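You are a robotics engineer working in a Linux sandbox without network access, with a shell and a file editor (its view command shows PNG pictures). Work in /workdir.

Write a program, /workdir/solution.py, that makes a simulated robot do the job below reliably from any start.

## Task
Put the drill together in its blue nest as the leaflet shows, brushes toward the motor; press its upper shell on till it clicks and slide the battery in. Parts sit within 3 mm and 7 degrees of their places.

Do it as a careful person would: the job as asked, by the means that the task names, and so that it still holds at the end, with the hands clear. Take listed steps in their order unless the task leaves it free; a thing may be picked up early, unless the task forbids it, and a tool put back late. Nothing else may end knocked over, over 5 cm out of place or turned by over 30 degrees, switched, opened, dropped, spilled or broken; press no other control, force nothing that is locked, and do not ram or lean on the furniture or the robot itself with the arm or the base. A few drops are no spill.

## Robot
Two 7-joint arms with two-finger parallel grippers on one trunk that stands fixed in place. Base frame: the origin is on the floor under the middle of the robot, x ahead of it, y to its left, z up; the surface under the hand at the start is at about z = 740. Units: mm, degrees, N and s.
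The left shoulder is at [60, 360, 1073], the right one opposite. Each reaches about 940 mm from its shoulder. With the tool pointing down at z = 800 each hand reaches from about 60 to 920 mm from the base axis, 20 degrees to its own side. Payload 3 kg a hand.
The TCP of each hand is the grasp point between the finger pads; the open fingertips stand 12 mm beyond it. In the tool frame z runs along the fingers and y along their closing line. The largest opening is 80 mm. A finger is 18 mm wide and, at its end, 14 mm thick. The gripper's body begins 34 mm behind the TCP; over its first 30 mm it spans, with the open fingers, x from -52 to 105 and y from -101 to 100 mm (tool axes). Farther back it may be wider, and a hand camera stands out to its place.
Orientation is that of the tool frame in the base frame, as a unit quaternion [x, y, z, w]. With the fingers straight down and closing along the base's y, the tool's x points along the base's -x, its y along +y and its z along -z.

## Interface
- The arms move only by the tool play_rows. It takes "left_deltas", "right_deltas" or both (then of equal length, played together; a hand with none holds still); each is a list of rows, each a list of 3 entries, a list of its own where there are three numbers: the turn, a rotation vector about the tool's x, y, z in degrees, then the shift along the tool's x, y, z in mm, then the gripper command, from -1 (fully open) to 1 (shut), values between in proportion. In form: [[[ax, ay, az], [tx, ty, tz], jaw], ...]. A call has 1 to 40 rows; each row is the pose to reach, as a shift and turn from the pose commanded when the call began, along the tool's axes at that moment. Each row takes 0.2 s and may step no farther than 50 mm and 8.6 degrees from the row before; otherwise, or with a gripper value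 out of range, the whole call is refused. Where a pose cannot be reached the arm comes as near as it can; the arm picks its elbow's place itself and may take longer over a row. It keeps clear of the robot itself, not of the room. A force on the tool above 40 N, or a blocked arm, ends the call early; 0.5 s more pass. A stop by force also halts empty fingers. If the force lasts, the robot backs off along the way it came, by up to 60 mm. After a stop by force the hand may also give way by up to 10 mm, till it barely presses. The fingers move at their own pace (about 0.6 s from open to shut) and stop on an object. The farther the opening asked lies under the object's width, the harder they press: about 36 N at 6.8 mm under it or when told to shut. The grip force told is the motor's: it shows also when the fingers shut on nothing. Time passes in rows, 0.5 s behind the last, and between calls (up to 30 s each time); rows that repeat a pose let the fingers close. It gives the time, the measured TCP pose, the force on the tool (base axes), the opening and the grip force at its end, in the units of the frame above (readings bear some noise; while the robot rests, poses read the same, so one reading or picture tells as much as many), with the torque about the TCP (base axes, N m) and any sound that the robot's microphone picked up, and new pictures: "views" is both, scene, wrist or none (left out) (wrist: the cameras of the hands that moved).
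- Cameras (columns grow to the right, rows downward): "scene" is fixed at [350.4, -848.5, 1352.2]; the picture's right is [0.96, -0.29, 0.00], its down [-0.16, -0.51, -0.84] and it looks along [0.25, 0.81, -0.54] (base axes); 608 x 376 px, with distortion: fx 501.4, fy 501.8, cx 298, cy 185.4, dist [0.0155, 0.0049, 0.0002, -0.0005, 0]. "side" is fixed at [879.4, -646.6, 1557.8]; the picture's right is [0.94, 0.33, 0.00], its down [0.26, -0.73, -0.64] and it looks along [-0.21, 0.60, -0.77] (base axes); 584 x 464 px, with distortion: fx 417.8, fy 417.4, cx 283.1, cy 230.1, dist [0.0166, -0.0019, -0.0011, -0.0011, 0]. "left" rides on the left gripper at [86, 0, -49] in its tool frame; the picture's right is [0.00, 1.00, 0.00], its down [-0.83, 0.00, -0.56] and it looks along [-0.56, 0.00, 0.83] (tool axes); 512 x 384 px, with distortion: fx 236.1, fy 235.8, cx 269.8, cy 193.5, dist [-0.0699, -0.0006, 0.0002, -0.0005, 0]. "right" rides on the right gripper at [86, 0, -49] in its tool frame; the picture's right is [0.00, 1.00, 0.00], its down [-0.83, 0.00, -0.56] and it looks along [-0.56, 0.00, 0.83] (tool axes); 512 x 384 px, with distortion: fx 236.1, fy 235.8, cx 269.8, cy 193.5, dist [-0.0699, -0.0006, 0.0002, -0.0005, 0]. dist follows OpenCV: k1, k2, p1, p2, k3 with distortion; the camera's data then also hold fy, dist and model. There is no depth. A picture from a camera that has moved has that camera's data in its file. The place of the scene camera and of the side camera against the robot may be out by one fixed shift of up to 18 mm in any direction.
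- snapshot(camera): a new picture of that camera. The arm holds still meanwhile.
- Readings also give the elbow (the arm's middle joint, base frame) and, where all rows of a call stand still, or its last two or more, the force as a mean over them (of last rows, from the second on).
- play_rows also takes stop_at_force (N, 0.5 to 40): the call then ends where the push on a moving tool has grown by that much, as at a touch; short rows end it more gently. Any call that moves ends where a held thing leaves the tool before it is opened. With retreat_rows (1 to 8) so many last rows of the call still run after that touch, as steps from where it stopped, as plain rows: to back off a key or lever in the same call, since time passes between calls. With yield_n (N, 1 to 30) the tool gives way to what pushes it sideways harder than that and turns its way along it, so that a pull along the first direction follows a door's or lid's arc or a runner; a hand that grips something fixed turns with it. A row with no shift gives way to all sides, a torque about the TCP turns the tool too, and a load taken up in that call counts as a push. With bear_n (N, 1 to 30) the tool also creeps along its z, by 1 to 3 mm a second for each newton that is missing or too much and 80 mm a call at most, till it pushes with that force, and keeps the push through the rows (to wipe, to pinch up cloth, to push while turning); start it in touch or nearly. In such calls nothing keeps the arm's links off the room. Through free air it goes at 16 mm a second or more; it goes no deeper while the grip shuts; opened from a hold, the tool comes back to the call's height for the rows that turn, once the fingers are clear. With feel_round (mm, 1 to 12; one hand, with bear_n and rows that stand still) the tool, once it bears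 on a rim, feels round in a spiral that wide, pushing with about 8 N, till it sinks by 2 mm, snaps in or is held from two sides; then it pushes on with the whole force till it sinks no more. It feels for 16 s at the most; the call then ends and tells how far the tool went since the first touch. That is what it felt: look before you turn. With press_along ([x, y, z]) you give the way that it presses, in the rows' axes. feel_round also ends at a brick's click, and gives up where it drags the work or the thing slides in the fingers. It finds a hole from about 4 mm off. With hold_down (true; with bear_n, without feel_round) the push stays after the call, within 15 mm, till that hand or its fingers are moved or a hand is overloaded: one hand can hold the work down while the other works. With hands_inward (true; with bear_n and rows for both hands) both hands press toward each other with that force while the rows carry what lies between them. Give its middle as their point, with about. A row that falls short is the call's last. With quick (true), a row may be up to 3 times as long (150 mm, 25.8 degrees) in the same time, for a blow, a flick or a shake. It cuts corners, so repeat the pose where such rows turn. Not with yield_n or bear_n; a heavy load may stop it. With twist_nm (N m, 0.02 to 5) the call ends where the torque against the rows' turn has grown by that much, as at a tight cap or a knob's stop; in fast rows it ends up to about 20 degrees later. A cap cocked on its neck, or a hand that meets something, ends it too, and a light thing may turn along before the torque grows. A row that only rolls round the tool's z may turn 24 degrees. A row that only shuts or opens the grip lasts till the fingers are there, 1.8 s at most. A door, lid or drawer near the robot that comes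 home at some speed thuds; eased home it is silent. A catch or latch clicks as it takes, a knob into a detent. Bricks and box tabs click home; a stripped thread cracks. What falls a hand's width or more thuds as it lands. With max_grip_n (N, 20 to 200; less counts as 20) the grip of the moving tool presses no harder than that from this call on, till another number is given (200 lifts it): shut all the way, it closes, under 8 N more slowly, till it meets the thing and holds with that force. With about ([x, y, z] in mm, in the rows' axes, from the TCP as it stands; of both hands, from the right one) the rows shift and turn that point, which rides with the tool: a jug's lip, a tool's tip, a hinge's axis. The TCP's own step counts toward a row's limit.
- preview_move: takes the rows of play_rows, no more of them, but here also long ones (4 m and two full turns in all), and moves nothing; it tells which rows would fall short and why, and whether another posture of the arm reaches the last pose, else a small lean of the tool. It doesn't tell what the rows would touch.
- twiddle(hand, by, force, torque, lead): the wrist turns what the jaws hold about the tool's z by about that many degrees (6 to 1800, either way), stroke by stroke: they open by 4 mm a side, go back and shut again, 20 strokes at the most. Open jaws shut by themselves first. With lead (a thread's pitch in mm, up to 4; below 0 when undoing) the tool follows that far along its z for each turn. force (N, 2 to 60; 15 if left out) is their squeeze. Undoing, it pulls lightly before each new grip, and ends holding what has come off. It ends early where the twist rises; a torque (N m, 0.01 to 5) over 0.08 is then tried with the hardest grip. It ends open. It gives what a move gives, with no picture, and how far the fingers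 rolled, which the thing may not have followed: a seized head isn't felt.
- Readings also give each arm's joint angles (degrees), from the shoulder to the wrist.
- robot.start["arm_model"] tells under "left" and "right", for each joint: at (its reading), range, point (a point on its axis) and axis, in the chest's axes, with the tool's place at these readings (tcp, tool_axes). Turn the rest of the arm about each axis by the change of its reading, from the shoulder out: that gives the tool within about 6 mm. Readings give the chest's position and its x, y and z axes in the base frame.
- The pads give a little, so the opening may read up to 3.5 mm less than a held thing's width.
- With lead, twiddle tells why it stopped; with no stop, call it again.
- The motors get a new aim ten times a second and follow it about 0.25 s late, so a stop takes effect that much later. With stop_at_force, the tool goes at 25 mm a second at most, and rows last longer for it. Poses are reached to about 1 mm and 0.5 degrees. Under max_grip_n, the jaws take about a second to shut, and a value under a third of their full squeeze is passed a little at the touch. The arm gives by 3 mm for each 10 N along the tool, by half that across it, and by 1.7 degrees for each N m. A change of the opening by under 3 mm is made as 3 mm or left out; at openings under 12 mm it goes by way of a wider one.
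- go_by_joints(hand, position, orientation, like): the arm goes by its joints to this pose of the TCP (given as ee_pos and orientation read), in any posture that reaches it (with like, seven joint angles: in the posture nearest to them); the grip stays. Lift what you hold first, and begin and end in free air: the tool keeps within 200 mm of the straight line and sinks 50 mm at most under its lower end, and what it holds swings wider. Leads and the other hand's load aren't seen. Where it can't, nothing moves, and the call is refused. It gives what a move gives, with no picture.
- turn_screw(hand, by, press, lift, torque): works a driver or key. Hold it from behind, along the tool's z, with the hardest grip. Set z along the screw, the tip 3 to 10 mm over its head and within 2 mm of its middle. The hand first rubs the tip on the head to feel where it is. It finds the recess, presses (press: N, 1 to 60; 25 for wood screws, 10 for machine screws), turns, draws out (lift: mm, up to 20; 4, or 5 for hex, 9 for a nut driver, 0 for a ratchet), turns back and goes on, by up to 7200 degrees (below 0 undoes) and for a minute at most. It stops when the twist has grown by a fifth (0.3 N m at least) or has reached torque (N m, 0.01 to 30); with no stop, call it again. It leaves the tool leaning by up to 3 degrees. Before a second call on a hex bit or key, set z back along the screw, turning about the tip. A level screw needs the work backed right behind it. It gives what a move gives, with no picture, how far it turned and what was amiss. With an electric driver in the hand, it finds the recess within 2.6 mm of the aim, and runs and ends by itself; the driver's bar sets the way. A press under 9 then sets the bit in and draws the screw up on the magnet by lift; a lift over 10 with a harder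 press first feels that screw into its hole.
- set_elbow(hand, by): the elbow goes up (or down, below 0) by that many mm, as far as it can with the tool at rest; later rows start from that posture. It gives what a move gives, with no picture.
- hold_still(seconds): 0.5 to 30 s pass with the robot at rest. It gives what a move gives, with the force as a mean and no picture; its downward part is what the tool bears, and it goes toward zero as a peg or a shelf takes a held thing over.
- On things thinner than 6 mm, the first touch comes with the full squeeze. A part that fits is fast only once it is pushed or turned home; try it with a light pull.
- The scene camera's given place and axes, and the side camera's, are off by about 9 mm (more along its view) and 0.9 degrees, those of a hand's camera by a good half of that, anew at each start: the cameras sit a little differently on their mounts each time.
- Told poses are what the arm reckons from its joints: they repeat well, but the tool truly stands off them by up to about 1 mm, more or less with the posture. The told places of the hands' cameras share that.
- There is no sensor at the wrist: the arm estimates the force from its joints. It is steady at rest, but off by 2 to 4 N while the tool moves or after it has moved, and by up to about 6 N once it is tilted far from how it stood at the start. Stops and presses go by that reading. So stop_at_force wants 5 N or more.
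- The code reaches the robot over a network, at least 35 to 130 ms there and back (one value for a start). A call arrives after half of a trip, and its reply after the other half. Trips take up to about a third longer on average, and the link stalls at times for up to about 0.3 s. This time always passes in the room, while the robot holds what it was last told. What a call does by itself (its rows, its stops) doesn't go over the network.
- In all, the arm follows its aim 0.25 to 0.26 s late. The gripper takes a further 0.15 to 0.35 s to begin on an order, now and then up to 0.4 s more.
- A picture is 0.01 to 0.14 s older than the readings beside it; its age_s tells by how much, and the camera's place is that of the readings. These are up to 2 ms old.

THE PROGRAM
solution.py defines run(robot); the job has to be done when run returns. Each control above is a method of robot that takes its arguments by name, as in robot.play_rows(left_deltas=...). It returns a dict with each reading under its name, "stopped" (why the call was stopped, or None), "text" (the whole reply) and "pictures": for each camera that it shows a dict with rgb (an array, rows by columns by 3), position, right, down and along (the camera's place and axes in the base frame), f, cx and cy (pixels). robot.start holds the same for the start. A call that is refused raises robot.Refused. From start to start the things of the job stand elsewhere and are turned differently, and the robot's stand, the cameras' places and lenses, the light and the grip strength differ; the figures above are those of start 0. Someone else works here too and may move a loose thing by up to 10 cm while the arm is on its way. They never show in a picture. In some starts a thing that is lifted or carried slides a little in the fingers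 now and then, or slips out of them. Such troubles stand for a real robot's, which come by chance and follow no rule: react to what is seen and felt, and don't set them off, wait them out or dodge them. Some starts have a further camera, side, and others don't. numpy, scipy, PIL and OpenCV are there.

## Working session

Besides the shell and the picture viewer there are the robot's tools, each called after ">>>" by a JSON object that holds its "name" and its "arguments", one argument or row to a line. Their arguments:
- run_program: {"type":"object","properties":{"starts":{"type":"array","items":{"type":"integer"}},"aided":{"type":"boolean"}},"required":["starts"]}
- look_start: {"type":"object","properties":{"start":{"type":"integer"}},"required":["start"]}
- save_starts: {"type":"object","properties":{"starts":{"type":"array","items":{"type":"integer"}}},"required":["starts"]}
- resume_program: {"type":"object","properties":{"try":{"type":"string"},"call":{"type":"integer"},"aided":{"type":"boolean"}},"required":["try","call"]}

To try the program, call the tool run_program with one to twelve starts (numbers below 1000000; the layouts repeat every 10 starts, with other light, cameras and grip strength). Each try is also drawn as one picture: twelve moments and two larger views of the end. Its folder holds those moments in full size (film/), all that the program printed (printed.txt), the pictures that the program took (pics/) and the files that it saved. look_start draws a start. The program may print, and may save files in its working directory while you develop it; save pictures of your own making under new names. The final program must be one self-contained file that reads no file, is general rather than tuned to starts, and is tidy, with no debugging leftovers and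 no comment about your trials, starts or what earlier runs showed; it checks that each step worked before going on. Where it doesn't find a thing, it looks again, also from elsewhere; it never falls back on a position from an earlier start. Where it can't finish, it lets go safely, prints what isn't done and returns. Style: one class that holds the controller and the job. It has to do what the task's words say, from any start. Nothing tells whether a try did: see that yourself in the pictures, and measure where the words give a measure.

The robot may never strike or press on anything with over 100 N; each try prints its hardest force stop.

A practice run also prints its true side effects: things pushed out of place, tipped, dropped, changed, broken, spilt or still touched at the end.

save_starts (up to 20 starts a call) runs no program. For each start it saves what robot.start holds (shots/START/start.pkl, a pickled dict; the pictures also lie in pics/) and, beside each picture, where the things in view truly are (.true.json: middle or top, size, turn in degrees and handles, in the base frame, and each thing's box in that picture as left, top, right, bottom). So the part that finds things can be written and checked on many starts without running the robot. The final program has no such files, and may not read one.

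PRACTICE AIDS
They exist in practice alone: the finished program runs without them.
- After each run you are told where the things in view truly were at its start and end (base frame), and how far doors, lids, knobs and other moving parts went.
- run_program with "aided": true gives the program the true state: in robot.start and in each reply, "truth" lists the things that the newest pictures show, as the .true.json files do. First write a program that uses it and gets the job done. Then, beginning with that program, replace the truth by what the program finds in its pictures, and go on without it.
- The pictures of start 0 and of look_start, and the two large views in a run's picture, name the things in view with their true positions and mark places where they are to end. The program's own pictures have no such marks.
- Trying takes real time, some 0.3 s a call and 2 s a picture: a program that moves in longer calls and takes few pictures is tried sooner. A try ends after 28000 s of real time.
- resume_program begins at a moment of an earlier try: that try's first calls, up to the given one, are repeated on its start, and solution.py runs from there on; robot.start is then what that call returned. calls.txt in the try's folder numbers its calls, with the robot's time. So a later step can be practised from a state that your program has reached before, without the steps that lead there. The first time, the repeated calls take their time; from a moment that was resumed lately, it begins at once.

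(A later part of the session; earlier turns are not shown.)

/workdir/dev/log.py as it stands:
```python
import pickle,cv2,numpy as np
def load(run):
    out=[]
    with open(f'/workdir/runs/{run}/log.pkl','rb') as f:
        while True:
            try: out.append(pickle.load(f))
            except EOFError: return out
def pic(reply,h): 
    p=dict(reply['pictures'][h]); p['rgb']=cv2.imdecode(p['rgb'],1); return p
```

```bash
cd /workdir; sed -n 1,460p src/e_job.py
```

```text
# ---------------------------------------------------------------- the job

DOWN = np.diag([-1.0, 1.0, -1.0, 1.0])
TIP = 11.5
FIELD = (305, 372)
SIDESTEPS = [(0, 0), (0, 0), (1, 0), (-1, 0), (0, 1), (0, -1), (1, 1), (-1, -1), (1, -1), (-1, 1)]


def tool_pose(stance):
    """The tool's pose from its position and the yaw, tilt and roll away from straight down."""
    return pose(stance[:3], *stance[3:]) @ DOWN


def between_fingers(body, tool, depth=TIP):
    """The limits, along the closing line, of what lies between the fingers; the tool is in the shape's frame."""
    x, y, z = apply(inverse(tool), body.points).T
    y = np.r_[0, y[(abs(x) < 9.5) & (z < depth)]]
    return y.min(), y.max()


def tip_depth(tilt):
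    """How far the fingertips of a tilted tool reach below its TCP."""
    return TIP * np.cos(np.radians(tilt)) + 9 * abs(np.sin(np.radians(tilt)))


def is_upright(frame):
    return frame[2, 2] > np.cos(np.radians(4))


def is_head_down(frame):
    return frame[2, 2] < -0.65


def pitch_for(part):
    """The spacing of places in a search for a part."""
    return max(4, part.shape.radius / 9)


def attitudes(part, down):
    """The turns to try in a search for a part that has a direction down."""
    whole = part.kind.symmetry if down[2] == -1 else 360
    return yawed(levelling(down), np.arange(0, whole, 15 if part.shape.radius > 40 else 22.5))


class DrillJob:
    """Drives both arms and builds the drill. A step that goes wrong raises RuntimeError."""

    def __init__(self, robot):
        self.robot, self.reading = robot, robot.start
        self.palm, self.finger = hand_parts()
        self.table = thing(shape([block("table", (0, 1400), 1200, (-40, 0))], 400), pose((0, 0, TABLE)))
        self.sketch, self.shell, self.plate = (thing(body(), None) for body in (nest_sketch, lower_shell, nest_plate))
        self.parts = [Record(kind=sort, shape=sort.shape, seat=seat, pose=None, home=False, lost=True, tries=0,
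                             failed=[])
                      for sort in kinds() for seat in sort.seats]
        self.lid, self.battery = self.parts[-2:]
        self.cards, self.latched = [], False
        self.hands = [Record(name="right", side=-1), Record(name="left", side=1)]
        for hand in self.hands:
            hand.shoulder = np.add(self.reading["chest position"], (60, 360 * hand.side, 0))
            hand.aim, hand.gap, hand.load, hand.white = self.tool(hand), 80.0, None, np.array([155.0, 150, 136])
            hand.camera = hand.mount = inverse(hand.aim) @ camera_pose(self.reading["pictures"][hand.name])
            hand.posture, hand.first_view = self.read(hand, "joint angles"), self.view(hand)

    # ------------------------------------------------------------ sensing

    def read(self, hand, name):
        return np.array(self.reading[f"{hand.name}_{name}"], float)

    def tool(self, hand):
        turn = Rotation.from_quat(self.read(hand, "orientation")).as_rotvec(degrees=True)
        return nudge(np.r_[self.read(hand, "ee_pos"), turn])

    def fingers(self, tool, gap):
        return [thing(self.finger, tool @ pose((0, s * gap / 2, 0), 90 - 90 * s)) for s in SIDES]

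    def view(self, hand):
        """The hand's picture of the last reply."""
        picture = self.reading["pictures"][hand.name]
        hand.white = table_colour(picture["rgb"], hand.white)
        view = straighten(picture, hand.white)
        view.tool = camera_pose(picture) @ inverse(hand.mount)
        view.tool[:3, 3] = self.read(hand, "ee_pos")
        view.pose = view.tool @ hand.camera
        view.near = self.fingers(view.tool, self.read(hand, "finger_gap"))
        return view

    def is_held(self, item):
        return item is self.hands[0].load or item is self.hands[1].load

    def things(self, but=None):
        """Everything that is known to stand on the table."""
        return [item for item in [self.shell, self.plate] + self.cards + self.parts
                if item.pose is not None and item is not but and not self.is_held(item)]

    def backdrop(self, part):
        """The things, other than a part, whose poses are sure."""
        return [item for item in self.things(part) if not item.lost]

    def around(self, item):
        """What may hide a thing or lie behind it."""
        return [self.table] + [other for other in self.backdrop(item)
                               if length(middle(other) - middle(item)) < other.shape.radius + item.shape.radius + 60]

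    def take_note(self, hand):
        """Follow what the last reply tells of the shell's catch and of the hand's load."""
        heard = str(self.reading.get("heard"))
        snap, pop = max(heard.rfind("snap"), heard.rfind("click")), heard.rfind("pop")
        if snap != pop:
            self.latched = snap > pop
        part, gap = hand.load, self.read(hand, "finger_gap")
        if part and (gap < 3 or (gap < part.width - 3 and self.read(hand, "grasp_force") < 8)):
            hand.load, hand.aim = None, self.tool(hand)
            part.pose, part.lost = hand.aim @ part.hold, True
            part.pose[2, 3] = TABLE
            raise RuntimeError(f"the {part.kind.name} slipped out of the fingers")

    # ------------------------------------------------------------ moving

    def stance(self, hand, tool):
        """Position, yaw, tilt and roll of a tool pose, with the yaw nearest the middle of the wrist's range."""
        yaw, tilt, roll = Rotation.from_matrix((tool @ DOWN)[:3, :3]).as_euler("ZYX", degrees=True)
        easy = self.easy_yaw(hand, tool[:3, 3])
        return np.r_[tool[:3, 3], easy + wrap(yaw - easy), tilt, roll]

    def easy_yaw(self, hand, place):
        x, y, _ = place - hand.shoulder
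        return np.degrees(np.arctan2(y, x)) - 45 * hand.side

    def slack(self, hand, tool):
        """How far a pose lies within the arm's reach and the wrist's turn."""
        x, y, z = apply(inverse(tool), hand.shoulder)
        stretch = np.hypot(np.hypot(x, y) - 88, z + 207)
        turn = abs(self.stance(hand, tool)[3] - self.easy_yaw(hand, tool[:3, 3]))
        return min(716 - stretch, stretch - 300, 152 - turn)

    def room(self, tool, gap, part=None, most=8.0, load=None):
        """How far a hand and its load stay from everything but the part that it handles."""
        others = self.things(part)
        movers = [thing(self.palm, tool)] + self.fingers(tool, gap)
        movers += [thing(load.shape, tool @ load.hold)] if load else []
        for item, margin in zip(movers, (3, 0, 0, 0)):
            most = distance(item, others, min(bottom(item) - TABLE, most + margin)) - margin
        return most

    def at_cruise(self, tool):
        """A tool pose, raised if need be till the hand and a load would pass over the work."""
        top = max([TABLE + 48] + [summit(part) for part in self.parts if not part.lost and not self.is_held(part)])
        lowest = min(tool[2, 3] - TIP, bottom(thing(self.palm, tool)) + 12)
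        return raised(tool, max(0, top + 32.5 - lowest))

    def path(self, hand, tools, step, turn=7.5):
        """Poses along straight lines from each tool pose to the next."""
        stances, poses = [self.stance(hand, tool) for tool in tools], []
        for first, last in zip(stances, stances[1:]):
            count = int(max(length(last[:3] - first[:3]) / step, length(last[3:] - first[3:]) / turn)) + 1
            poses += [tool_pose(stance) for stance in np.linspace(first, last, count + 1)[1:]]
        return poses

    def rows(self, hand, tools):
        rows, before = [], np.zeros(3)
        for tool in tools:
            shift, turn = np.split(six(inverse(hand.aim) @ tool), 2)
            before = min(turn, turn - 360 * unit(turn), key=lambda way: length(way - before))
            rows.append([before.tolist(), shift.tolist(), 1 - hand.gap / 40])
        return {hand.name + "_deltas": rows}

    def play(self, hand, tools, look=False, **options):
        """Play tool poses as rows; tells whether they ran to their end."""
        tools = tools + tools[-1:] * look
        for first in range(0, len(tools), 40):
            batch, views = tools[first:first + 40], "wrist" if look and first + 40 >= len(tools) else "none"
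            self.reading = self.robot.play_rows(views=views, **self.rows(hand, batch), **options)
            hand.aim, miss = batch[-1], six(inverse(batch[-1]) @ self.tool(hand))
            trace("play", hand, options, miss, self.reading)  # dev
            self.take_note(hand)
            if self.reading["stopped"] or (not options and length(miss[:3]) > 12):
                hand.aim = self.tool(hand)
                return False
        return True

    def move(self, hand, *tools, step=None, look=False):
        """Go through free air along straight lines; with look, returns the view from the end."""
        step = step or (20 if hand.load else 35)
        if not self.play(hand, self.path(hand, (hand.aim,) + tools, step), look):
            raise RuntimeError(f"the {hand.name} arm stopped short: {self.reading['stopped']}")
        return self.view(hand) if look else None

    def feel(self, hand, tool, step, force=7, look=False):
        """Go to a pose, stopping at a touch; tells whether it got there."""
        return self.play(hand, self.path(hand, (hand.aim, tool), step), look, stop_at_force=force)

    def settle(self, hand, point, goal, tolerance, way=(0, 0, 0)):
        """Correct what the joints' friction leaves, till a point that rides on the tool is at its goal.

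        With a way, the tool creeps along it, and only the miss across it counts.
        """
        for _ in range(6):
            miss = goal - apply(self.tool(hand), point)
            miss -= np.multiply(way, miss @ way)
            if length(miss) < tolerance:
                return
            if length((hand.aim - self.tool(hand))[:3, 3]) > 6:
                raise RuntimeError(f"something holds the {hand.name} hand back")
            self.play(hand, [pose(0.7 * miss + np.multiply(way, 0.4)) @ hand.aim])

    def set_gap(self, hand, gap, look=False):
        hand.gap = float(np.clip(gap, 0, 80))
        self.play(hand, [hand.aim] * 4, look)

    def prepare(self, hand):
        """Get the other arm out of the way, and this one out of a posture that has wound itself up."""
        self.park(self.hands[hand is self.hands[0]])
        if not hand.load and abs(self.read(hand, "joint angles")[2]) > 45:
            self.park(hand)

    def travel(self, hand, goal, look=False):
        self.prepare(hand)
        return self.cross(hand, goal, look)

    def bypasses(self, hand, start, end):
        """Short ways by one corner that keep a load from over the open shell, the best first."""
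        first, last = self.stance(hand, start), self.stance(hand, end)
        corners = np.r_[first[None, :2], grid(self.shell.pose[:3, 3] - (60, 0, 0), 200, 40)[:, :2]]
        legs = np.array([np.linspace(stance[:2], corners, 16) for stance in (first, last)])
        spots = np.insert(legs, 2, TABLE + 10, axis=-1).reshape(-1, 3)
        over = clearance(self.lid.shape, apply(inverse(self.shell.pose), spots)).reshape(legs.shape[:3]) < 25
        lengths = length(legs[:, -1] - legs[:, 0])
        for i in np.argsort((lengths * (1 + 4 * over.mean(1))).sum(0))[:25]:
            between = first + (last - first) * lengths[0, i] / (lengths[:, i].sum() + 1e-9)
            yield [start, tool_pose([*corners[i], *between[2:]]), end]

    def cross(self, hand, goal, look=False):
        """Rise, cross over by a free way and come down on the goal."""
        start, end = self.at_cruise(hand.aim), self.at_cruise(goal)
        ways = list(self.bypasses(hand, start, end) if hand.load else []) + [[start, end]]
        for shift in [pose((0, 0, 30))] + [pose((-back, 0, back / 2)) for back in (60, 130, 200)]:
            ways += [[start, shift @ start, end], [start, shift @ end, end], [start, shift @ start, shift @ end, end]]
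        hub = np.array([540, 100 * hand.side, max(start[2, 3], end[2, 3]) + 70])
        ways.append([start] + [pose(hub - tool[:3, 3]) @ tool for tool in (start, end)] + [end])
        least = min(4, *(self.room(tool, hand.gap, load=hand.load) - 1 for tool in (start, end)))
        reach = min(0, self.slack(hand, start)) - 4
        for way in ways:
            if all(self.slack(hand, tool) > reach and self.room(tool, hand.gap, load=hand.load) > least
                   for tool in self.path(hand, way, 20)[:-1]):
                return self.move(hand, *way, goal, look=look)
        raise RuntimeError(f"no free way for the {hand.name} hand")

    def park(self, hand):
        """Lift a hand high over the other arm's way, in the arm's first posture."""
        spot = [660, 330 * hand.side, TABLE + 540]
        if length(hand.aim[:3, 3] - spot) < 20:
            return
        if hand.aim[2, 3] < TABLE + 270:
            self.cross(hand, tool_pose([560, 200 * hand.side, TABLE + 280, 0, 0, 0]))
        self.reading = self.robot.go_by_joints(hand=hand.name, position=spot, orientation=[0, 1, 0, 0],
                                               like=hand.posture.tolist())
        trace("note", "parked", hand.name, self.read(hand, "joint angles"), self.reading["stopped"])  # dev
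        hand.aim = self.tool(hand)

    def peer(self, hand, place, yaw=0):
        """The view from over a place, shifted as far as reach and room demand."""
        for back in sorted(range(-150, 400, 15), key=abs):
            tool = tool_pose([*(place + back * unit(hand.shoulder - place) * (1, 1, 0)), yaw, 0, 0])
            if self.slack(hand, tool) > 5 and self.room(tool, 80, most=20) > 15:
                self.move(hand, self.at_cruise(hand.aim))
                hand.gap = 80.0
                return self.travel(hand, tool, look=True)
        raise RuntimeError("no place to look from")

    def look_round(self, hand, point, height=95, count=3):
        """Views that show a point from unlike sides, from as near as reach and room allow."""
        stances = np.array([[*spot, self.easy_yaw(hand, spot) + turn, 0, 0] for turn in range(-135, 136, 27)
                            for spot in grid(np.r_[point[:2], TABLE + height], 210, 30)])
        cameras = np.array([tool_pose(stance) @ hand.camera for stance in stances])
        ways = unit(point - cameras[:, :3, 3])
        _, down, depth = np.einsum("nij,ni->jn", cameras[:, :3, :3], ways)
        costs = (length(point - cameras[:, :3, 3]) + 400 * (1 - depth) + 2000 * np.maximum(0, down - 0.2)
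                 + 100 * (cast(self.things(), point + (0, 0, 5), cameras[:, :3, 3])[0] < 1))
        chosen = []
        for _ in range(count):
            free = (i for i in np.argsort(costs) if self.slack(hand, tool_pose(stances[i])) > 5
                    and self.room(tool_pose(stances[i]), 80, most=20) > 15)
            for i in islice(free, 1):
                chosen.append(i)
                costs += 600 * np.maximum(0, ways @ ways[i] - 0.65)
        self.move(hand, self.at_cruise(hand.aim))
        hand.gap = 80.0
        return [self.travel(hand, tool_pose(stances[i]), look=True) for i in sorted(chosen)]

    def overlook(self, hand, tool, point):
        """The view of a point from as steeply above as may be, with the hand turned as for the tool pose."""
        for shift in (60, 40, 20, 0, -20):
            spot = self.at_cruise(pose(-shift * unit(tool[:3, 0] * (1, 1, 0))) @ tool)
            _, down, depth = apply(inverse(spot @ hand.camera), point)
            if down > -0.55 * depth and self.slack(hand, spot) > 0 and self.room(spot, hand.gap, load=hand.load) > 4:
                return self.travel(hand, spot, look=True)
        return self.travel(hand, self.at_cruise(tool), look=True)

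    # ------------------------------------------------------------ finding things

    def find_nest(self):
        body, views = self.sketch.shape, [hand.first_view for hand in self.hands]
        for hand in [None] + self.hands:
            if hand:
                views.append(self.peer(hand, np.array([480, 200 * hand.side, TABLE + 330])))
            places = grid(np.array([620, 0, TABLE + body.middle[2]]), (220, 360), 15)
            found = identify(body, [evidence(view) for view in views], [(places, yawed(np.eye(3), range(0, 360, 10)))],
                             [self.table], 15, 4)
            if found and found.score > 0.2:
                self.sketch.pose = self.shell.pose = self.plate.pose = found.pose
                return
        raise RuntimeError("the nest is not in sight")

    def overview(self, hand):
        """Views of the hand's side of the table."""
        return [self.peer(hand, self.shell.pose[:3, 3] + (x, y * hand.side, 150))
                for x, y in ((-88, 90), (87, 90), (87, 300), (-88, 300), (-263, 300), (-263, 90))]

    def calibrate_hand(self, hand):
        """Find where the camera truly sits, from turned views of the nest; returns the overview it took."""
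        centre, body, hand.camera = middle(self.sketch), self.sketch.shape, hand.mount
        turned = [self.peer(hand, np.r_[centre[:2], TABLE + 115], self.easy_yaw(hand, centre) - hand.side * turn)
                  for turn in (120, 40, -40, -120)]
        overview = self.overview(hand)
        shift, self.shell.pose = rough_shift(turned, body, self.sketch.pose)
        self.plate.pose = self.shell.pose
        hand.camera = calibrate(turned + overview, pose(shift) @ hand.mount, [self.shell, self.plate], [self.table])
        support = refine(self.shell, turned, [self.table, self.plate], np.zeros(6), (1.5,))
        trace("calib", hand, self, support, shift)  # dev
        if support < 0.3:
            raise RuntimeError(f"the {hand.name} camera's pictures do not fit the nest")
        self.sketch.pose = self.shell.pose
        return overview

    def survey(self):
        """Find the nest, the leaflets beside it and the parts."""
        self.find_nest()
        views = [view for hand in self.hands for view in self.calibrate_hand(hand)]
        atlas, foot = [evidence(view, hidden=[self.shell]) for view in views], self.shell.pose[:3, 3] + (150, 0, 0)
        for _ in range(2):
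            shown = [maps for side in SIDES for maps in best_maps(atlas, foot + (0, 160 * side, 0), 2)]
            frame = find_card(shown, foot, 130) if shown else None
            if frame is not None:
                self.cards.append(thing(leaflet(), frame))
                foot = frame[:3, 3] - (0, 560, 0)
        for maps in atlas:
            maps.free &= ~cover(maps.view, self.cards)
        self.find_parts(atlas)

    def find_parts(self, atlas):
        """Give each part its place, the surest first, so that none takes the place of one that is like it."""
        claims = [Record(part=part, score=1, pose=None) for part in self.parts]
        while claims:
            claims.sort(key=lambda claim: claim.score)
            claim, part = claims[-1], claims[-1].part
            if claim.score < 0.1:
                return
            if claim.pose is None:
                spots = grid(self.shell.pose[:3, 3] - (45, 0, 0), FIELD, pitch_for(part))
                found = self.search(part, atlas, spots[self.elbow_room(spots, part, 3) >= 3], part.kind.downs[:1])
                claim.score, claim.pose = (found.score, found.pose) if found else (0, None)
                continue
            part.pose, part.lost = claims.pop().pose, False
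            for maps in atlas:
                maps.free &= ~cover(maps.view, [part])
            for other in claims:
                if other.pose is not None and (other.score < 0.4
                                               or distance(thing(other.part.shape, other.pose), [part], 5) < 5):
                    other.pose = None

    def elbow_room(self, spots, part, most):
        """How far spots on the table lie from everything but a part; no more than most is told."""
        room = np.full(len(spots), float(most))
        for item in self.things(part):
            near = np.flatnonzero(length(spots - middle(item)) < item.shape.radius + most + 10)
            room[near] = np.minimum(room[near],
                                    clearance(item.shape, apply(inverse(item.pose), spots[near] + (0, 0, 5))))
        return room

    def search(self, part, atlas, spots, downs, alike=3):
        """The best match of a part that rests over one of the spots with one of the directions down, or None."""
        body = part.shape
        trials = [(spots + UP * ((body.corners - body.middle) @ down).max(), attitudes(part, down)) for down in downs]
        scene = [self.table, self.shell, self.plate]
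        return identify(body, atlas, trials, scene, pitch_for(part), 7 + len(downs), alike)

    def footings(self, part, centre, reach):
        """Spots on the table, or on what stands on it, about a centre and within the work place."""
        spots, eye = grid(np.r_[centre[:2], TABLE], reach, pitch_for(part)), np.r_[centre[:2], TABLE + 1e4]
        spots[:, 2] += 1e4 * (1 - np.minimum(cast(self.backdrop(part), eye, spots)[0], 1))
        return spots[self.in_work_place(spots)]

    def in_work_place(self, points):
        return (abs(points - self.shell.pose[:3, 3] + (45, 0, 0))[..., :2] < np.add(FIELD, (70, 30))).all(-1)

    def nearer_hand(self, point):
        return min(self.hands, key=lambda hand: length(hand.shoulder - point) - 80 * (hand.aim[2, 3] < TABLE + 400))

    def atlas_for(self, part, views):
        """Maps for a search after one part, in which its twin and the printed ones are left out."""
        known = self.backdrop(part)
        return [evidence(view, known, self.cards + [item for item in known if item.shape is part.shape])
                for view in views]

    def guesses(self, part):
        """Where a part may be: where it was last seen, then round about, then anywhere on the table."""
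        def sightings(views, centre, reach):
            atlas = self.atlas_for(part, views)
            spots = self.footings(part, centre, reach)
            for _ in range(2):
                found = self.search(part, atlas, spots, part.kind.downs)
                if not found or found.score < 0.08:
                    return
                yield middle(found)
                spots = spots[length((spots - middle(found))[:, :2]) > part.shape.radius]

        if part.pose is not None:
            last = middle(part)
            yield last
            yield from sightings([self.peer(self.nearer_hand(last), np.r_[last[:2] + offset, TABLE + 160])
                                  for offset in ((-60, -70), (-60, 70), (70, 70), (70, -70))], last, 160)
        yield from sightings([view for hand in self.hands for view in self.overview(hand)], self.shell.pose[:3, 3], 480)

    def examine(self, part, point):
        """The best match of a part, in any attitude, from close views of a point; or None."""
        body, pitch, scene = part.shape, pitch_for(part), self.backdrop(part)
        top = (0, 0, 1) if part.pose is None else part.pose[:3, 2] + (0, 0, 0.2)
        views = self.look_round(self.nearer_hand(point), point, 80 + 0.6 * max(body.radius, 25))
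        atlas = self.atlas_for(part, views)
        resting = self.search(part, atlas, self.footings(part, point, 7 * pitch), part.kind.downs, 12)
        if resting and resting.score > 0.25:
            point = middle(resting)
        places = np.concatenate([grid(point + (0, 0, level * pitch), 2.1 * pitch, pitch) for level in range(-3, 4)])
        places = places[places[:, 2] > TABLE]
        found = identify(body, atlas, [(places, attitudes(part, down)) for down in sphere(60)], [self.table] + scene,
                         pitch, 10, 10, loose=True)
        trace("found", part, found)  # dev
        if resting and (not found or resting.score > found.score - 0.04):
            found = resting
        if found and part.kind.flip:
            sign = top_sign(found, views, scene, part.kind.mark) if part.kind.mark else 0
            if sign + 0.03 * (found.pose[:3, 2] @ top + 0.1) < 0:
                found.pose = centred(body, middle(found), found.pose[:3, :3] * (2 * np.array(part.kind.flip) - 1))
        if found and part.kind.axis:
            found.pose = unrolled(found, part.kind.axis)
        trace("examined", part, found, views, self)  # dev
        return found

    def relocate(self, part):
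        """Find a part anew, looking on till a match is beyond doubt."""
        best = Record(score=0.22, support=0.22, pose=None)
        for point in self.guesses(part):
            found = self.examine(part, point)
            if found and self.in_work_place(middle(found)):
                best = max(best, found, key=merit)
            if merit(best) > 0.38:
                break
        if best.pose is None:
```

```bash
cd /workdir; sed -n 461,906p src/e_job.py
```

```text
            raise RuntimeError(f"the {part.kind.name} is not to be found")
        part.pose, part.lost, part.home = best.pose, False, self.fits(part, best.pose)

    def recognise(self, part, views):
        """Fit a part near its believed pose, trying the quarter turns in which it may look alike."""
        scene, alike = self.around(part), part.shape.radius < 20 and is_upright(part.pose)
        atlas = [evidence(view, scene[1:]) for view in views]
        turns = yawed(part.pose[:3, :3], range(0, part.kind.symmetry if alike else 1, 90))
        found = [polish(part.shape, atlas, middle(part), turn, scene, 3, 9) for turn in turns]
        best = max(filter(None, found), key=lambda item: item.score, default=None)
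        newest = best and scores(atlas[-1], part.shape, middle(best)[None], best.pose[None, :3, :3]).item()
        trace("recognise", part, found, newest)  # dev
        if not best or best.score < 0.17 - 0.01 * part.tries or newest < 0.03:
            part.lost = True
            raise RuntimeError(f"the {part.kind.name} is not where it was")
        if part.kind.symmetry < 90 and alike:
            best.pose = centred(part.shape, middle(best), part.pose[:3, :3])
        turned = angle_between(part.pose, best.pose) > 20
        part.pose = best.pose
        if turned:
            part.lost = len(part.failed) > 1
            raise RuntimeError(f"the {part.kind.name} stands otherwise than it seemed")

    def measure_shell(self, views):
        """Follow the shell, which has some play in its nest."""
        top, seat = (self.lid, self.lid.seat) if self.lid.home else (self.shell, np.eye(4))
        before = self.shell.pose  # dev
        refine(top, views, self.around(top), (1, 1, 0.7, 0.15, 0.15, 0.4))
        frame = top.pose @ inverse(seat)
        self.shell.pose = pose(frame[:3, 3], heading(frame))
        trace("fit", "shell", top, views, 0, self, six(inverse(before) @ self.shell.pose))  # dev
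        for part in self.parts:
            if part.home:
                part.pose = self.shell.pose @ part.seat

    def fits(self, part, frame):
        """Whether a pose is that of a part in its place."""
        seat, centre = self.shell.pose @ part.seat, part.shape.middle
        turn = min(angle_between(seat, frame @ pose(yaw=spin)) for spin in range(0, 360, part.kind.symmetry))
        return length(apply(frame, centre) - apply(seat, centre)) < 2.8 and turn < (13 if part.kind.sags else 8)

    def is_seated(self, part, views):
        """Whether views show a part at its place in the shell."""
        part.pose = self.shell.pose @ part.seat
        seen = thing(part.shape, part.pose)
        support = refine(seen, views, self.around(part), np.r_[2, 2, 2, 4 - 3.9 * np.array(part.kind.axis or [0] * 3)])
        trace("fit", "seated " + part.kind.name, seen, views, support, self, six(inverse(part.pose) @ seen.pose))  # dev
        return support > 0.3 and self.fits(part, seen.pose)

    def verify(self, hand, part, views):
        """Make sure that a part is in its place, with a closer look if the views leave a doubt."""
        part.home = self.is_seated(part, views)
        if not part.home:
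            views = self.look_round(hand, middle(part), 100)
            self.measure_shell(views)
            part.home = self.is_seated(part, views)
        if not part.home:
            part.lost = True
            raise RuntimeError(f"the {part.kind.name} does not sit in its place")

    # ------------------------------------------------------------ planning

    def grips(self, part, tilt=0, sink=0):
        """Ways to hold an upright part: the tool's pose in the part's frame, the width and a weight against it."""
        rise = tip_depth(tilt) - TIP - sink
        grips = [Record(tool=tool_pose([x, y, z + rise, direction + flip, tilt, 0]), width=width, weight=weight)
                 for (x, y, z, direction, width, weight), flip in product(part.kind.grips, (-90, 90))]
        return [grip for grip in grips if not sink or np.ptp(between_fingers(part.shape, grip.tool)) < grip.width + 2.5]

    def access(self, hand, part, tool, width):
        """The cost of a tool pose at a part, infinite where it can't be taken, and the opening to use."""
        slack = min(self.slack(hand, tool), self.slack(hand, self.at_cruise(tool)))
        for play in (13, 9, 6) if slack > 0 else ():
            room = self.room(tool, width + play, part, 3) if width + play <= 80 else 0
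            if room > 1:
                astray = abs(apply(tool, self.palm.corners)[:, 1] - self.shell.pose[1, 3]).max() - FIELD[1]
                failures = sum(name == hand.name and length(six(inverse(other) @ tool)) < 10
                               for name, other in part.failed)
                return (13 - play + 2 * (3 - room) + max(0, 34 - slack) / 4 + max(0, astray) / 8 + 6 * failures,
                        width + play)
        return np.inf, None

    def direct_plans(self, part, frame):
        """The ways to take a part from an upright pose straight to its seat, the best first."""
        plans, entry = [], self.shell.pose @ part.seat @ part.kind.entry
        for hand, grip in product(self.hands, self.grips(part)):
            cost, release = self.access(hand, part, entry @ grip.tool, grip.width)
            for spin in range(0, 360, part.kind.symmetry) if release else ():
                start = frame @ pose(yaw=spin)
                price, gap = self.access(hand, part, start @ grip.tool, grip.width)
                if gap:
                    plans.append(Record(cost=cost + price + 6 * grip.weight + (hand.side > 0), part=part, hand=hand,
                                        start=start, reach=grip.tool, gap=gap, grip=grip, goal=entry,
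                                        release=release, final=True, base=None))
        return sorted(plans, key=lambda plan: plan.cost)

    def leaning_takes(self, part, frame):
        """Takes of an upright part, from plain to awkward; it lines up with the fingers as they close."""
        for askew in ([(0, 0)], [(0, s * 18) for s in SIDES], [(s * 12, 0) for s in SIDES],
                      [(0, s * 33) for s in SIDES],
                      [*product((-20, 20), (-22, 0, 22)), *product((-16, -8, 0, 8, 16), (-42, -33, 33, 42))]):
            yield [Record(cost=abs(tilt) / 4 + 2 * grip.weight - sink * abs(tilt) / 25, start=frame @ pose(yaw=spin),
                          reach=pivot(grip.tool[:3, 3], yaw=twist) @ grip.tool @ pivot((0, 0, 5), roll=roll),
                          grip=grip, down=-UP)
                   for tilt, sink in product((0, 12, -12, 24, -22, 35, 44, 50), (0, 5))
                   for grip in self.grips(part, tilt, sink)
                   for (roll, twist), spin in product(askew, range(0, 180, max(part.kind.symmetry, 30)))]

    def loose_grips(self, part, frame):
        """Ways to hold a part in any attitude from above, the fingers closing along one of its axes."""
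        body, now = part.shape, -frame[2, :3]
        for across in np.r_[np.eye(3), -np.eye(3)][np.tile(abs(now) < 0.72, 2)]:
            down, base = unit(now - across * (across @ now)), pose()
            base[:3, :3] = np.c_[np.cross(across, down), across, down]
            (left, _, top), (right, _, foot) = np.sort(body.corners @ base[:3, :3], 0)[[0, -1]]
            depth = foot - top
            for tilt, shift, bite in product((0, 12, -12, 24, -24, 35, 44, -44), (0, -0.5, 0.5, -1, 1),
                                             {min(bite, depth - 1.8) for bite in (3.5, 7, 12, 0.7 * depth)}):
                tool = base @ pose(((left + right) / 2 + shift * max((right - left) / 2 - 6, 4.5), 0,
                                    top + bite - tip_depth(tilt)), tilt=tilt)
                low, high = between_fingers(body, tool)
                tool = tool @ pose((0, (low + high) / 2, 0))
                firm = np.ptp(between_fingers(body, tool, TIP - 2)) > max(5, high - low - 1.5)
                if firm and distance(thing(self.palm, tool), [thing(body, pose())], 3) > 2:
                    yield Record(tool=tool, width=high - low, weight=abs(shift) + 20 / bite + abs(tilt) / 20)

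    def tipping_takes(self, part, frame):
        """Takes of a fallen part: to stand it up, else to lay it aside, else to tip it off its head."""
        def takes(downs, askew):
            for grip, down, (level, twist) in product(grips, downs, askew):
                slant, slope = (np.degrees(np.arccos(np.clip(cosine, -1, 1)))
                                for cosine in (grip.tool[:3, 2] @ down, frame[2, :3] @ grip.tool[:3, 1]))
                if slant < (80 if askew == [(0, 0)] else 50) and abs(grip.tool[:3, 1] @ down) < 0.35:
                    reach = grip.tool @ pivot((0, 0, 5), roll=level * (90 - slope)) @ pose(yaw=twist)
                    yield Record(cost=2 * grip.weight + slant / 10, start=frame, grip=grip, reach=reach, down=down)

        grips = list(self.loose_grips(part, frame))
        yield takes(part.kind.downs[:1], [(0, 0)])
        for askew in ([(0, 0)], [(1, 0)], [(1, -18), (1, 18)], [(1, -35), (1, 35)]):
            yield takes(part.kind.downs[1:5], askew)
        if is_head_down(frame):
            yield takes([unit(UP + side * way) for way in np.eye(3)[:2] for side in SIDES], [(0, 0)])

    def free_spots(self, part):
        """Places with room about them to set a part down, the handiest first."""
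        handy = np.array([520, 0, TABLE])
        spots = grid(handy, (100, 260), 20)
        room = self.elbow_room(spots, part, part.shape.radius + 35) - part.shape.radius
        order = np.argsort(length(spots - handy) - 8 * room)
        return list(spots[order[room[order] > 5][:8]])

    def stands(self, part):
        """Flat tops of loose parts, high enough for the hand to lie over while it sets a small part down."""
        return [(apply(base.pose, spot), base)
                for base, spot in ((self.lid, (16, 0, 24)), (self.lid, (15, -60, 24)), (self.battery, (0, -17.5, 48)))
                if part.shape.radius < 35 and not base.lost and is_upright(base.pose)]

    def landings(self, part, take, spots):
        """Poses, with their stands, in which a take may set a part down with the hand clear of the table."""
        turn = levelling(take.start[:3, :3] @ take.down) @ take.start[:3, :3]
        droop = (apply(take.grip.tool, self.palm.corners) @ take.down).max() - (part.shape.corners @ take.down).max()
        return ((standing(part.shape, spot, pose(yaw=yaw)[:3, :3] @ turn), base)
                for spot, base in spots if spot[2] - droop > TABLE + 6 for yaw in (0, 45, -45, 90, -90, 135, -135, 180))

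    def relay_plans(self, part, frame, batches=None):
        """Ways to bring a part from a pose to one from which the work can go on."""
        def serves(plan, goal):
            if self.access(plan.hand, part, goal @ plan.grip.tool, plan.grip.width)[0] > 8:
                return False
            if is_upright(goal):
                return any(onward.cost < 25 for onward in self.direct_plans(part, goal))
            if is_head_down(goal):
                return bottom(thing(part.shape, goal)) < TABLE + 1
            return any(self.relay_plans(part, goal, 1))

        fallen = frame[2, 2] < 0.8
        spots = [(spot, None) for spot in self.free_spots(part)]
        spots = spots[:4] + self.stands(part) if fallen else spots
        for takes in islice(chain(() if fallen else self.leaning_takes(part, frame), self.tipping_takes(part, frame)),
                            batches):
            plans = []
            for take, hand in product([take for take in takes if any(self.landings(part, take, spots))], self.hands):
                wide = max(take.grip.width, 2 * max(np.abs(between_fingers(part.shape, take.reach))))
                cost, gap = self.access(hand, part, take.start @ take.reach, wide)
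                if gap:
                    plans.append(Record(**dict(vars(take), cost=take.cost + cost), part=part, hand=hand, gap=gap,
                                        final=False))
            for plan in sorted(plans, key=lambda plan: plan.cost)[:60 if fallen else 5]:
                yield from islice((Record(**vars(plan), goal=goal, base=base)
                                   for goal, base in self.landings(part, plan, spots) if serves(plan, goal)), 3)

    def in_reach(self, plan):
        """Whether the robot says that the arm can follow a plan."""
        hand, take, put = plan.hand, plan.start @ plan.reach, plan.goal @ plan.grip.tool
        self.prepare(hand)
        way = [hand.aim, self.at_cruise(take), take, self.at_cruise(take), self.at_cruise(put), put]
        reply = self.robot.preview_move(**self.rows(hand, self.path(hand, way, 250, 30)[:40]))
        if "short" in reply["text"]: trace("note", "preview", hand.name, self.stance(hand, take), self.stance(hand, put), reply["text"][:200])  # dev
        return "fall short" not in reply["text"]

    def choose_plan(self, part):
        """The next move toward seating a part, which may be to clear a neighbour out of the way."""
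        direct = self.direct_plans(part, part.pose)[:4] if part.pose[2, 2] > 0.8 else []
        own = [direct, islice(self.relay_plans(part, part.pose), 24)]
        near = [other for other in self.parts if other is not part and not other.home and not other.lost
                and summit(other) > bottom(part) + 3 and distance(part, [other], 60) < 60]
        near.sort(key=lambda other: distance(part, [other], 60))
        aside = (plan for other in near for plan in islice(self.relay_plans(other, other.pose), 24)
                 if distance(part, [thing(other.shape, plan.goal)], 60) >= 60)
        doubtful = None
        for plan in chain(*(own if is_upright(part.pose) else own[::-1]), aside):
            if self.in_reach(plan):
                return plan
            doubtful = doubtful or plan
        if not doubtful:
            part.lost = True
            raise RuntimeError(f"there is no way to take the {part.kind.name}")
        return doubtful

    # ------------------------------------------------------------ handling

    def pick(self, plan):
        part, hand = plan.part, plan.hand
        part.pose, hand.gap = plan.start, plan.gap
        views = [self.overlook(hand, part.pose @ plan.reach, middle(part))]
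        self.recognise(part, views)
        tool = part.pose @ plan.reach
        views.append(self.move(hand, self.at_cruise(tool), raised(tool, summit(part) + 22 - tool[2, 3]), look=True))
        self.recognise(part, views)
        if not self.feel(hand, part.pose @ plan.reach, 5, look=True):
            raise RuntimeError(f"the fingers met something on the way to the {part.kind.name}")
        views.append(self.view(hand))
        self.recognise(part, views)
        up, axis = abs(part.pose[2, :3]), np.array(part.kind.axis or (0, 0, 0))
        refine(part, views, self.around(part), np.r_[2 - 1.3 * up, 0.1 + 4 * up * (1 - axis)])
        trace("fit", "before grip", part, views[1:], 0, self, six(inverse(self.tool(hand)) @ part.pose @ plan.reach))  # dev
        place = (part.pose @ plan.reach)[:3, 3]
        self.settle(hand, np.zeros(3), place, 1.2)
        self.set_gap(hand, 0)
        part.width = self.read(hand, "finger_gap")
        if not plan.grip.width - 4 < part.width < (plan.grip.width + 2 if plan.final else plan.gap - 2):
            part.lost = True
            self.set_gap(hand, plan.gap)
            raise RuntimeError(f"the fingers did not close on the {part.kind.name}")
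        part.hold = pose(apply(inverse(self.tool(hand)), place) * (1, 0, 1)) @ inverse(plan.grip.tool)
        hand.load = part
        self.move(hand, raised(hand.aim, 15), step=5)

    def inspect_hold(self, hand, view):
        """See where the held part sits between the pads, and whether it has slid down."""
        part = hand.load
        part.pose, drops = view.tool @ part.hold, np.arange(-1, 8, 0.5)
        match = scores(evidence(view), part.shape, middle(part) - np.outer(drops, (0, 0, 1)),
                       part.pose[None, :3, :3]).ravel()
        slid = match.max() > match[drops < 1.5].max() + 0.06
        seen = thing(part.shape, raised(part.pose, -drops[match.argmax()] * slid))
        refine(seen, [view], self.around(part), np.r_[0.5 * abs(part.hold[1, :3]) + (0, 0, 2), 0.3, 0.3, 0.5])
        shift = six(inverse(view.tool) @ seen.pose @ inverse(part.hold))
        trace("fit", "in hand" + " SLID" * int(slid), seen, [view], 0, self, shift)  # dev
        part.hold = pose((0, 0.6 * shift[1], shift[2] * slid)) @ part.hold
        view.near.append(thing(part.shape, view.tool @ part.hold))

    def let_go(self, hand, gap, way=UP):
        """Take back the push along a way, open the fingers and rise; returns the view from before rising."""
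        self.move(hand, pose(way * ((self.tool(hand) - hand.aim)[:3, 3] @ way)) @ hand.aim)
        part, hand.load = hand.load, None
        part.pose = self.tool(hand) @ part.hold
        self.set_gap(hand, max(gap, 13), look=True)
        view = self.view(hand)
        self.move(hand, raised(hand.aim, 28), step=7)
        return view

    def set_down(self, hand, goal):
        part, tool = hand.load, goal @ inverse(hand.load.hold)
        self.travel(hand, raised(tool, 10))
        self.feel(hand, raised(tool, -3), 1.2, 6)
        self.let_go(hand, part.width + 7)
        part.pose = goal

    def push_in(self, hand, goal):
        """Push the held part along its last straight stretch; tells whether it got to the goal."""
        part = hand.load
        way = goal[:3, :3] @ -unit(part.kind.back)

        def rest():
            return (goal[:3, 3] - apply(self.tool(hand), part.hold[:3, 3])) @ way

        self.move(hand, goal @ pose(part.kind.back) @ inverse(part.hold))
        self.settle(hand, part.hold[:3, 3], goal[:3, 3], 0.4, way)
        trace("note", "over", six(inverse(goal) @ self.tool(hand) @ part.hold))  # dev
        beyond = 5 if part is self.battery else 1.5 * (part.kind.entry[2, 3] == 0)
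        self.feel(hand, pose(way * (rest() + beyond)) @ hand.aim, 1.2, 9)
        trace("note", "down", part.kind.name, six(inverse(goal) @ self.tool(hand) @ part.hold))  # dev
        if part is self.battery and rest() < 20:
            self.feel(hand, pose(way * (rest() + 7)) @ hand.aim, 1.2, 20)
            trace("note", "slid", six(inverse(goal) @ self.tool(hand) @ part.hold))  # dev
        if rest() < (1 if part is self.battery else 5):
            return True
        self.move(hand, pose(way * (rest() - length(part.kind.back))) @ hand.aim, step=5)
        return False

    def inspect_site(self, plan):
        """Views of a part's place, taken with the empty hand; what the upper shell is to cover is checked."""
        if plan.part is self.lid or plan.part is self.battery:
            views = self.look_round(plan.hand, middle(self.shell), 115)
        else:
            views = [self.overlook(plan.hand, plan.goal @ plan.grip.tool, plan.goal[:3, 3])]
        self.measure_shell(views)
        for inner in self.parts[:-2] if plan.part is self.lid else []:
            self.verify(plan.hand, inner, views)
        return views

    def seat(self, plan, views):
        """Bring the held part to its place, trying a little aside where it catches, and let go of it."""
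        part, hand = plan.part, plan.hand

        def entry():
            return self.shell.pose @ part.seat @ part.kind.entry

        def hover():
            return raised(entry() @ pose(part.kind.back) @ inverse(part.hold), 3)

        views.append(self.travel(hand, self.at_cruise(hover()), look=True))
        self.inspect_hold(hand, views[-1])
        for sidestep in SIDESTEPS:
            views.append(self.move(hand, hover(), step=20, look=True))
            self.inspect_hold(hand, views[-1])
            self.measure_shell(views)
            if self.push_in(hand, entry() @ pose(1.1 * np.insert(sidestep, abs(part.kind.back).argmax(), 0))):
                break
            views = []
        else:
            raise RuntimeError(f"the {part.kind.name} does not go in")
        if part is self.lid:
            self.feel(hand, raised(hand.aim, -16), 0.8, 28)
        views = [self.let_go(hand, plan.release, entry()[:3, :3] @ unit(part.kind.back))]
        self.verify(hand, part, views + [self.overlook(hand, hand.aim, middle(part))])

    def press_lid(self):
        """Press on the upper shell with shut fingers till its catch is heard."""
        hand = self.hands[0]
        for point in ((10, -35), (0, 0), (19, -85)):
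            if not self.latched:
                tool = self.lid.pose @ tool_pose([*point, 24 + TIP + 6, 90, 0, 0])
                hand.gap = 0.0
                self.travel(hand, tool)
                self.feel(hand, raised(tool, -20), 0.8, 32)
                self.move(hand, raised(tool, 20))
        if not self.latched:
            raise RuntimeError("the upper shell does not click")

    def right_up(self, part):
        """Jolts leave a part that sags leaning out of the wall: tip it back with the back of a finger."""
        frame = self.shell.pose @ part.seat
        starts = [frame @ tool_pose([3, part.shape.high[1] + 19, 14 + TIP, flip, 0, 0]) for flip in (0, 180)]
        hand, start = max(product(self.hands, starts), key=lambda pair: self.slack(*pair))
        hand.gap = 0.0
        self.measure_shell([self.travel(hand, raised(start, 20), look=True)])
        start = self.shell.pose @ part.seat @ inverse(frame) @ start
        self.settle(hand, np.zeros(3), raised(start, 20)[:3, 3], 0.6)
        if self.feel(hand, raised(hand.aim, start[2, 3] - self.tool(hand)[2, 3]), 2):
            start = hand.aim
            self.feel(hand, pose(-11 * frame[:3, 1]) @ start, 0.5, 7)
            trace("note", "righted", six(inverse(frame) @ self.tool(hand)))  # dev
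            self.move(hand, start)
        self.move(hand, raised(hand.aim, 25), step=7)

    # ------------------------------------------------------------ the steps

    def advance(self, part):
        """Make one move toward seating a part."""
        if part.lost:
            self.relocate(part)
        if part.home:
            return
        for base in (self.lid, self.battery):
            if base.lost and not is_upright(part.pose):
                self.relocate(base)
        plan = self.choose_plan(part)
        trace("plan", plan, self)  # dev
        hand, plain = plan.hand, is_upright(plan.start)
        if plan.base:
            self.recognise(plan.base, self.look_round(hand, middle(plan.base), 130, 2))
        try:
            if plan.final:
                views = self.inspect_site(plan)
                self.pick(plan)
                self.seat(plan, views)
            else:
                self.pick(plan)
                self.set_down(hand, plan.goal)
                plan.part.lost = not plain
        except (RuntimeError, self.robot.Refused):
            plan.part.failed.append((hand.name, plan.start @ plan.reach))
            if hand.load:
                self.put_back(hand, plan.start @ plan.reach @ hand.load.hold if not plan.final else plan.start)
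            raise

    def put_back(self, hand, frame):
        """Set the held part down where it came from or, failing that, gently on what is beneath it."""
        try:
            self.set_down(hand, frame)
        except (RuntimeError, self.robot.Refused):
            if hand.load:
                hand.load.lost = True
                self.feel(hand, raised(hand.aim, TABLE + TIP - hand.aim[2, 3]), 3, 6)
                self.let_go(hand, hand.load.width + 10)

    def attempt(self, step, *arguments):
        """Take a step; tells whether it went without a setback."""
        try:
            step(*arguments)
        except (RuntimeError, self.robot.Refused) as trouble:
            print(f"Setback: {trouble}.")
            return False
        return True

    def assemble(self):
        if not any(self.attempt(self.survey) for _ in range(2)):
            return
        while part := next((part for part in self.parts if not part.home), None):
            if not part.tries: trace("checkpoint", self)  # dev
            part.tries += 1
            if part.tries > 14:
                return
            self.attempt(self.advance, part)
            if self.lid.home and not any(self.attempt(self.press_lid) for _ in range(2)):
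                return
        trace("checkpoint", self)  # dev
        for part in reversed(self.parts):
            if part.kind.sags:
                self.attempt(self.right_up, part)
        self.attempt(self.press_lid)

    def run(self):
        self.assemble()
        trace("checkpoint", self)  # dev
        for hand in self.hands:
            any(self.attempt(self.park, hand) for _ in range(2))
        undone = [f"the {part.kind.name} is not in its place" for part in self.parts if not part.home]
        undone += ["the upper shell has not clicked"] * (self.lid.home and not self.latched)
        print("Not done: " + "; ".join(undone) + "." if undone else "The drill is together.")


def run(robot):
    DrillJob(robot).run()
```

```bash
cd /workdir; cat dev/rv.py | head -60; cat dev/t43.py; ls runs | tail -30; grep -n "cpu" runs/042_start86/printed.txt | head; grep -n "cpu" runs/041_start86/printed.txt | head -8
```

```text
# views of a logged run, with the state's calibration
import sys,pickle,glob,time; sys.path.insert(0,'/workdir/dev')
for f in sorted(glob.glob('/workdir/src/[a-e]_*.py')): exec(open(f).read())
exec(open('/workdir/dev/wrap.py').read())
import log
np.set_printoptions(suppress=True,linewidth=170,precision=2)
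def sheet(ims,n,name='m'):
    ims=list(ims)+[ims[0]*0]*(-len(ims)%n); cv2.imwrite(f'/workdir/pics/{name}.png',np.vstack([np.hstack(ims[i:i+n]) for i in range(0,len(ims),n)]))
def reply(L,n):
    r=dict([e for e in L if e[0]==n][0][3]); r['pictures']={h:log.pic(r,h) for h in r['pictures']}; return r
def job_at(run,n,L=None):
    L=L or log.load(run); fs=[f for f in sorted(glob.glob(f'/workdir/runs/{run}/state_*.pkl')) if int(f[-7:-4])<=n]
    job=DrillJob.__new__(DrillJob); job.__dict__.update(pickle.load(open(fs[-1],'rb'))[1]); job.L=L
    for it,(k,s) in zip(job.parts,[(k,s) for k in kinds() for s in k.seats]): it.kind,it.shape,it.seat=k,k.shape,s
    for it in [job.table, job.shell, job.plate] + job.cards: it.lost = False
    return job
def view_at(job,n):
    job.reading=reply(job.L,n); h=[h for h in job.hands if h.name in job.reading['pictures']][0]; return job.view(h)
def crop(v,c,half,its=(),scene=(),n=400,gain=1.0,text=''):
    d=unit(c-v.pose[:3,3]); r=unit(np.cross(v.pose[:3,1],d)); dn=np.cross(d,r); g=np.mgrid[-1:1:n*1j,-1:1:n*1j]*half
    im=cv2.remap(np.clip(v.image[:,:,::-1]*150*gain,0,255).astype(np.uint8),project(v,c+g[1][...,None]*r+g[0][...,None]*dn).astype(np.float32),None,cv2.INTER_CUBIC)
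    for it in its:
        q=outline(it,v.pose[:3,3],list(its)+list(scene)+v.near).points-v.pose[:3,3]; q=q/(q@d)[:,None]*length(c-v.pose[:3,3])
        for a,b in zip(q@r,q@dn): cv2.circle(im,(int((a/half+1)*(n-1)*2),int((b/half+1)*(n-1)*2)),3,(0,255,0),-1,cv2.LINE_AA,2)
    cv2.putText(im,str(text),(2,12),0,.45,(0,0,255),1); return im
exec(open('/workdir/dev/rv.py').read()); trace=lambda *a:None
for run in ('041_start86','038_start56','030_start36'):
    L=log.load(run); job=job_at(run,44,L); job.reading=reply(L,0); job.shell.shape=lower_shell()
    p=max(job.parts[:2],key=lambda p:middle(p)[0]); t=time.time(); print(run,middle(p),heading(p.pose)); last=None
    for plan in islice(job.relay_plans(p,p.pose),24):
        if last is plan.reach: continue
        last=plan.reach
        print('  %.0f'%plan.cost,plan.hand.name,job.stance(plan.hand,plan.start@plan.reach).round(),job.stance(plan.hand,plan.goal@plan.grip.tool).round(),'%.1f %.1f'%(plan.grip.width,plan.gap),'twist %.0f'%angle_between(plan.reach,plan.grip.tool),'room %.1f'%job.room(plan.start@plan.reach,plan.gap,p),'slack %.0f'%job.slack(plan.hand,plan.start@plan.reach),'%.0fs'%(time.time()-t),flush=True)
036_start51
037_start51
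038_start56
038_start57
038_start58
038_start60
038_start64
038_start69
039_start70
039_start71
039_start72
039_start73
039_start74
039_start75
040_start80
040_start81
040_start82
040_start83
040_start84
040_start85
041_start86
041_start87
041_start88
041_start89
041_start93
041_start95
042_start106
042_start116
042_start56
042_start86
2:cpu 153 real 393 robot 196 calls 61
9:cpu 180 real 506 robot 364 calls 80
```

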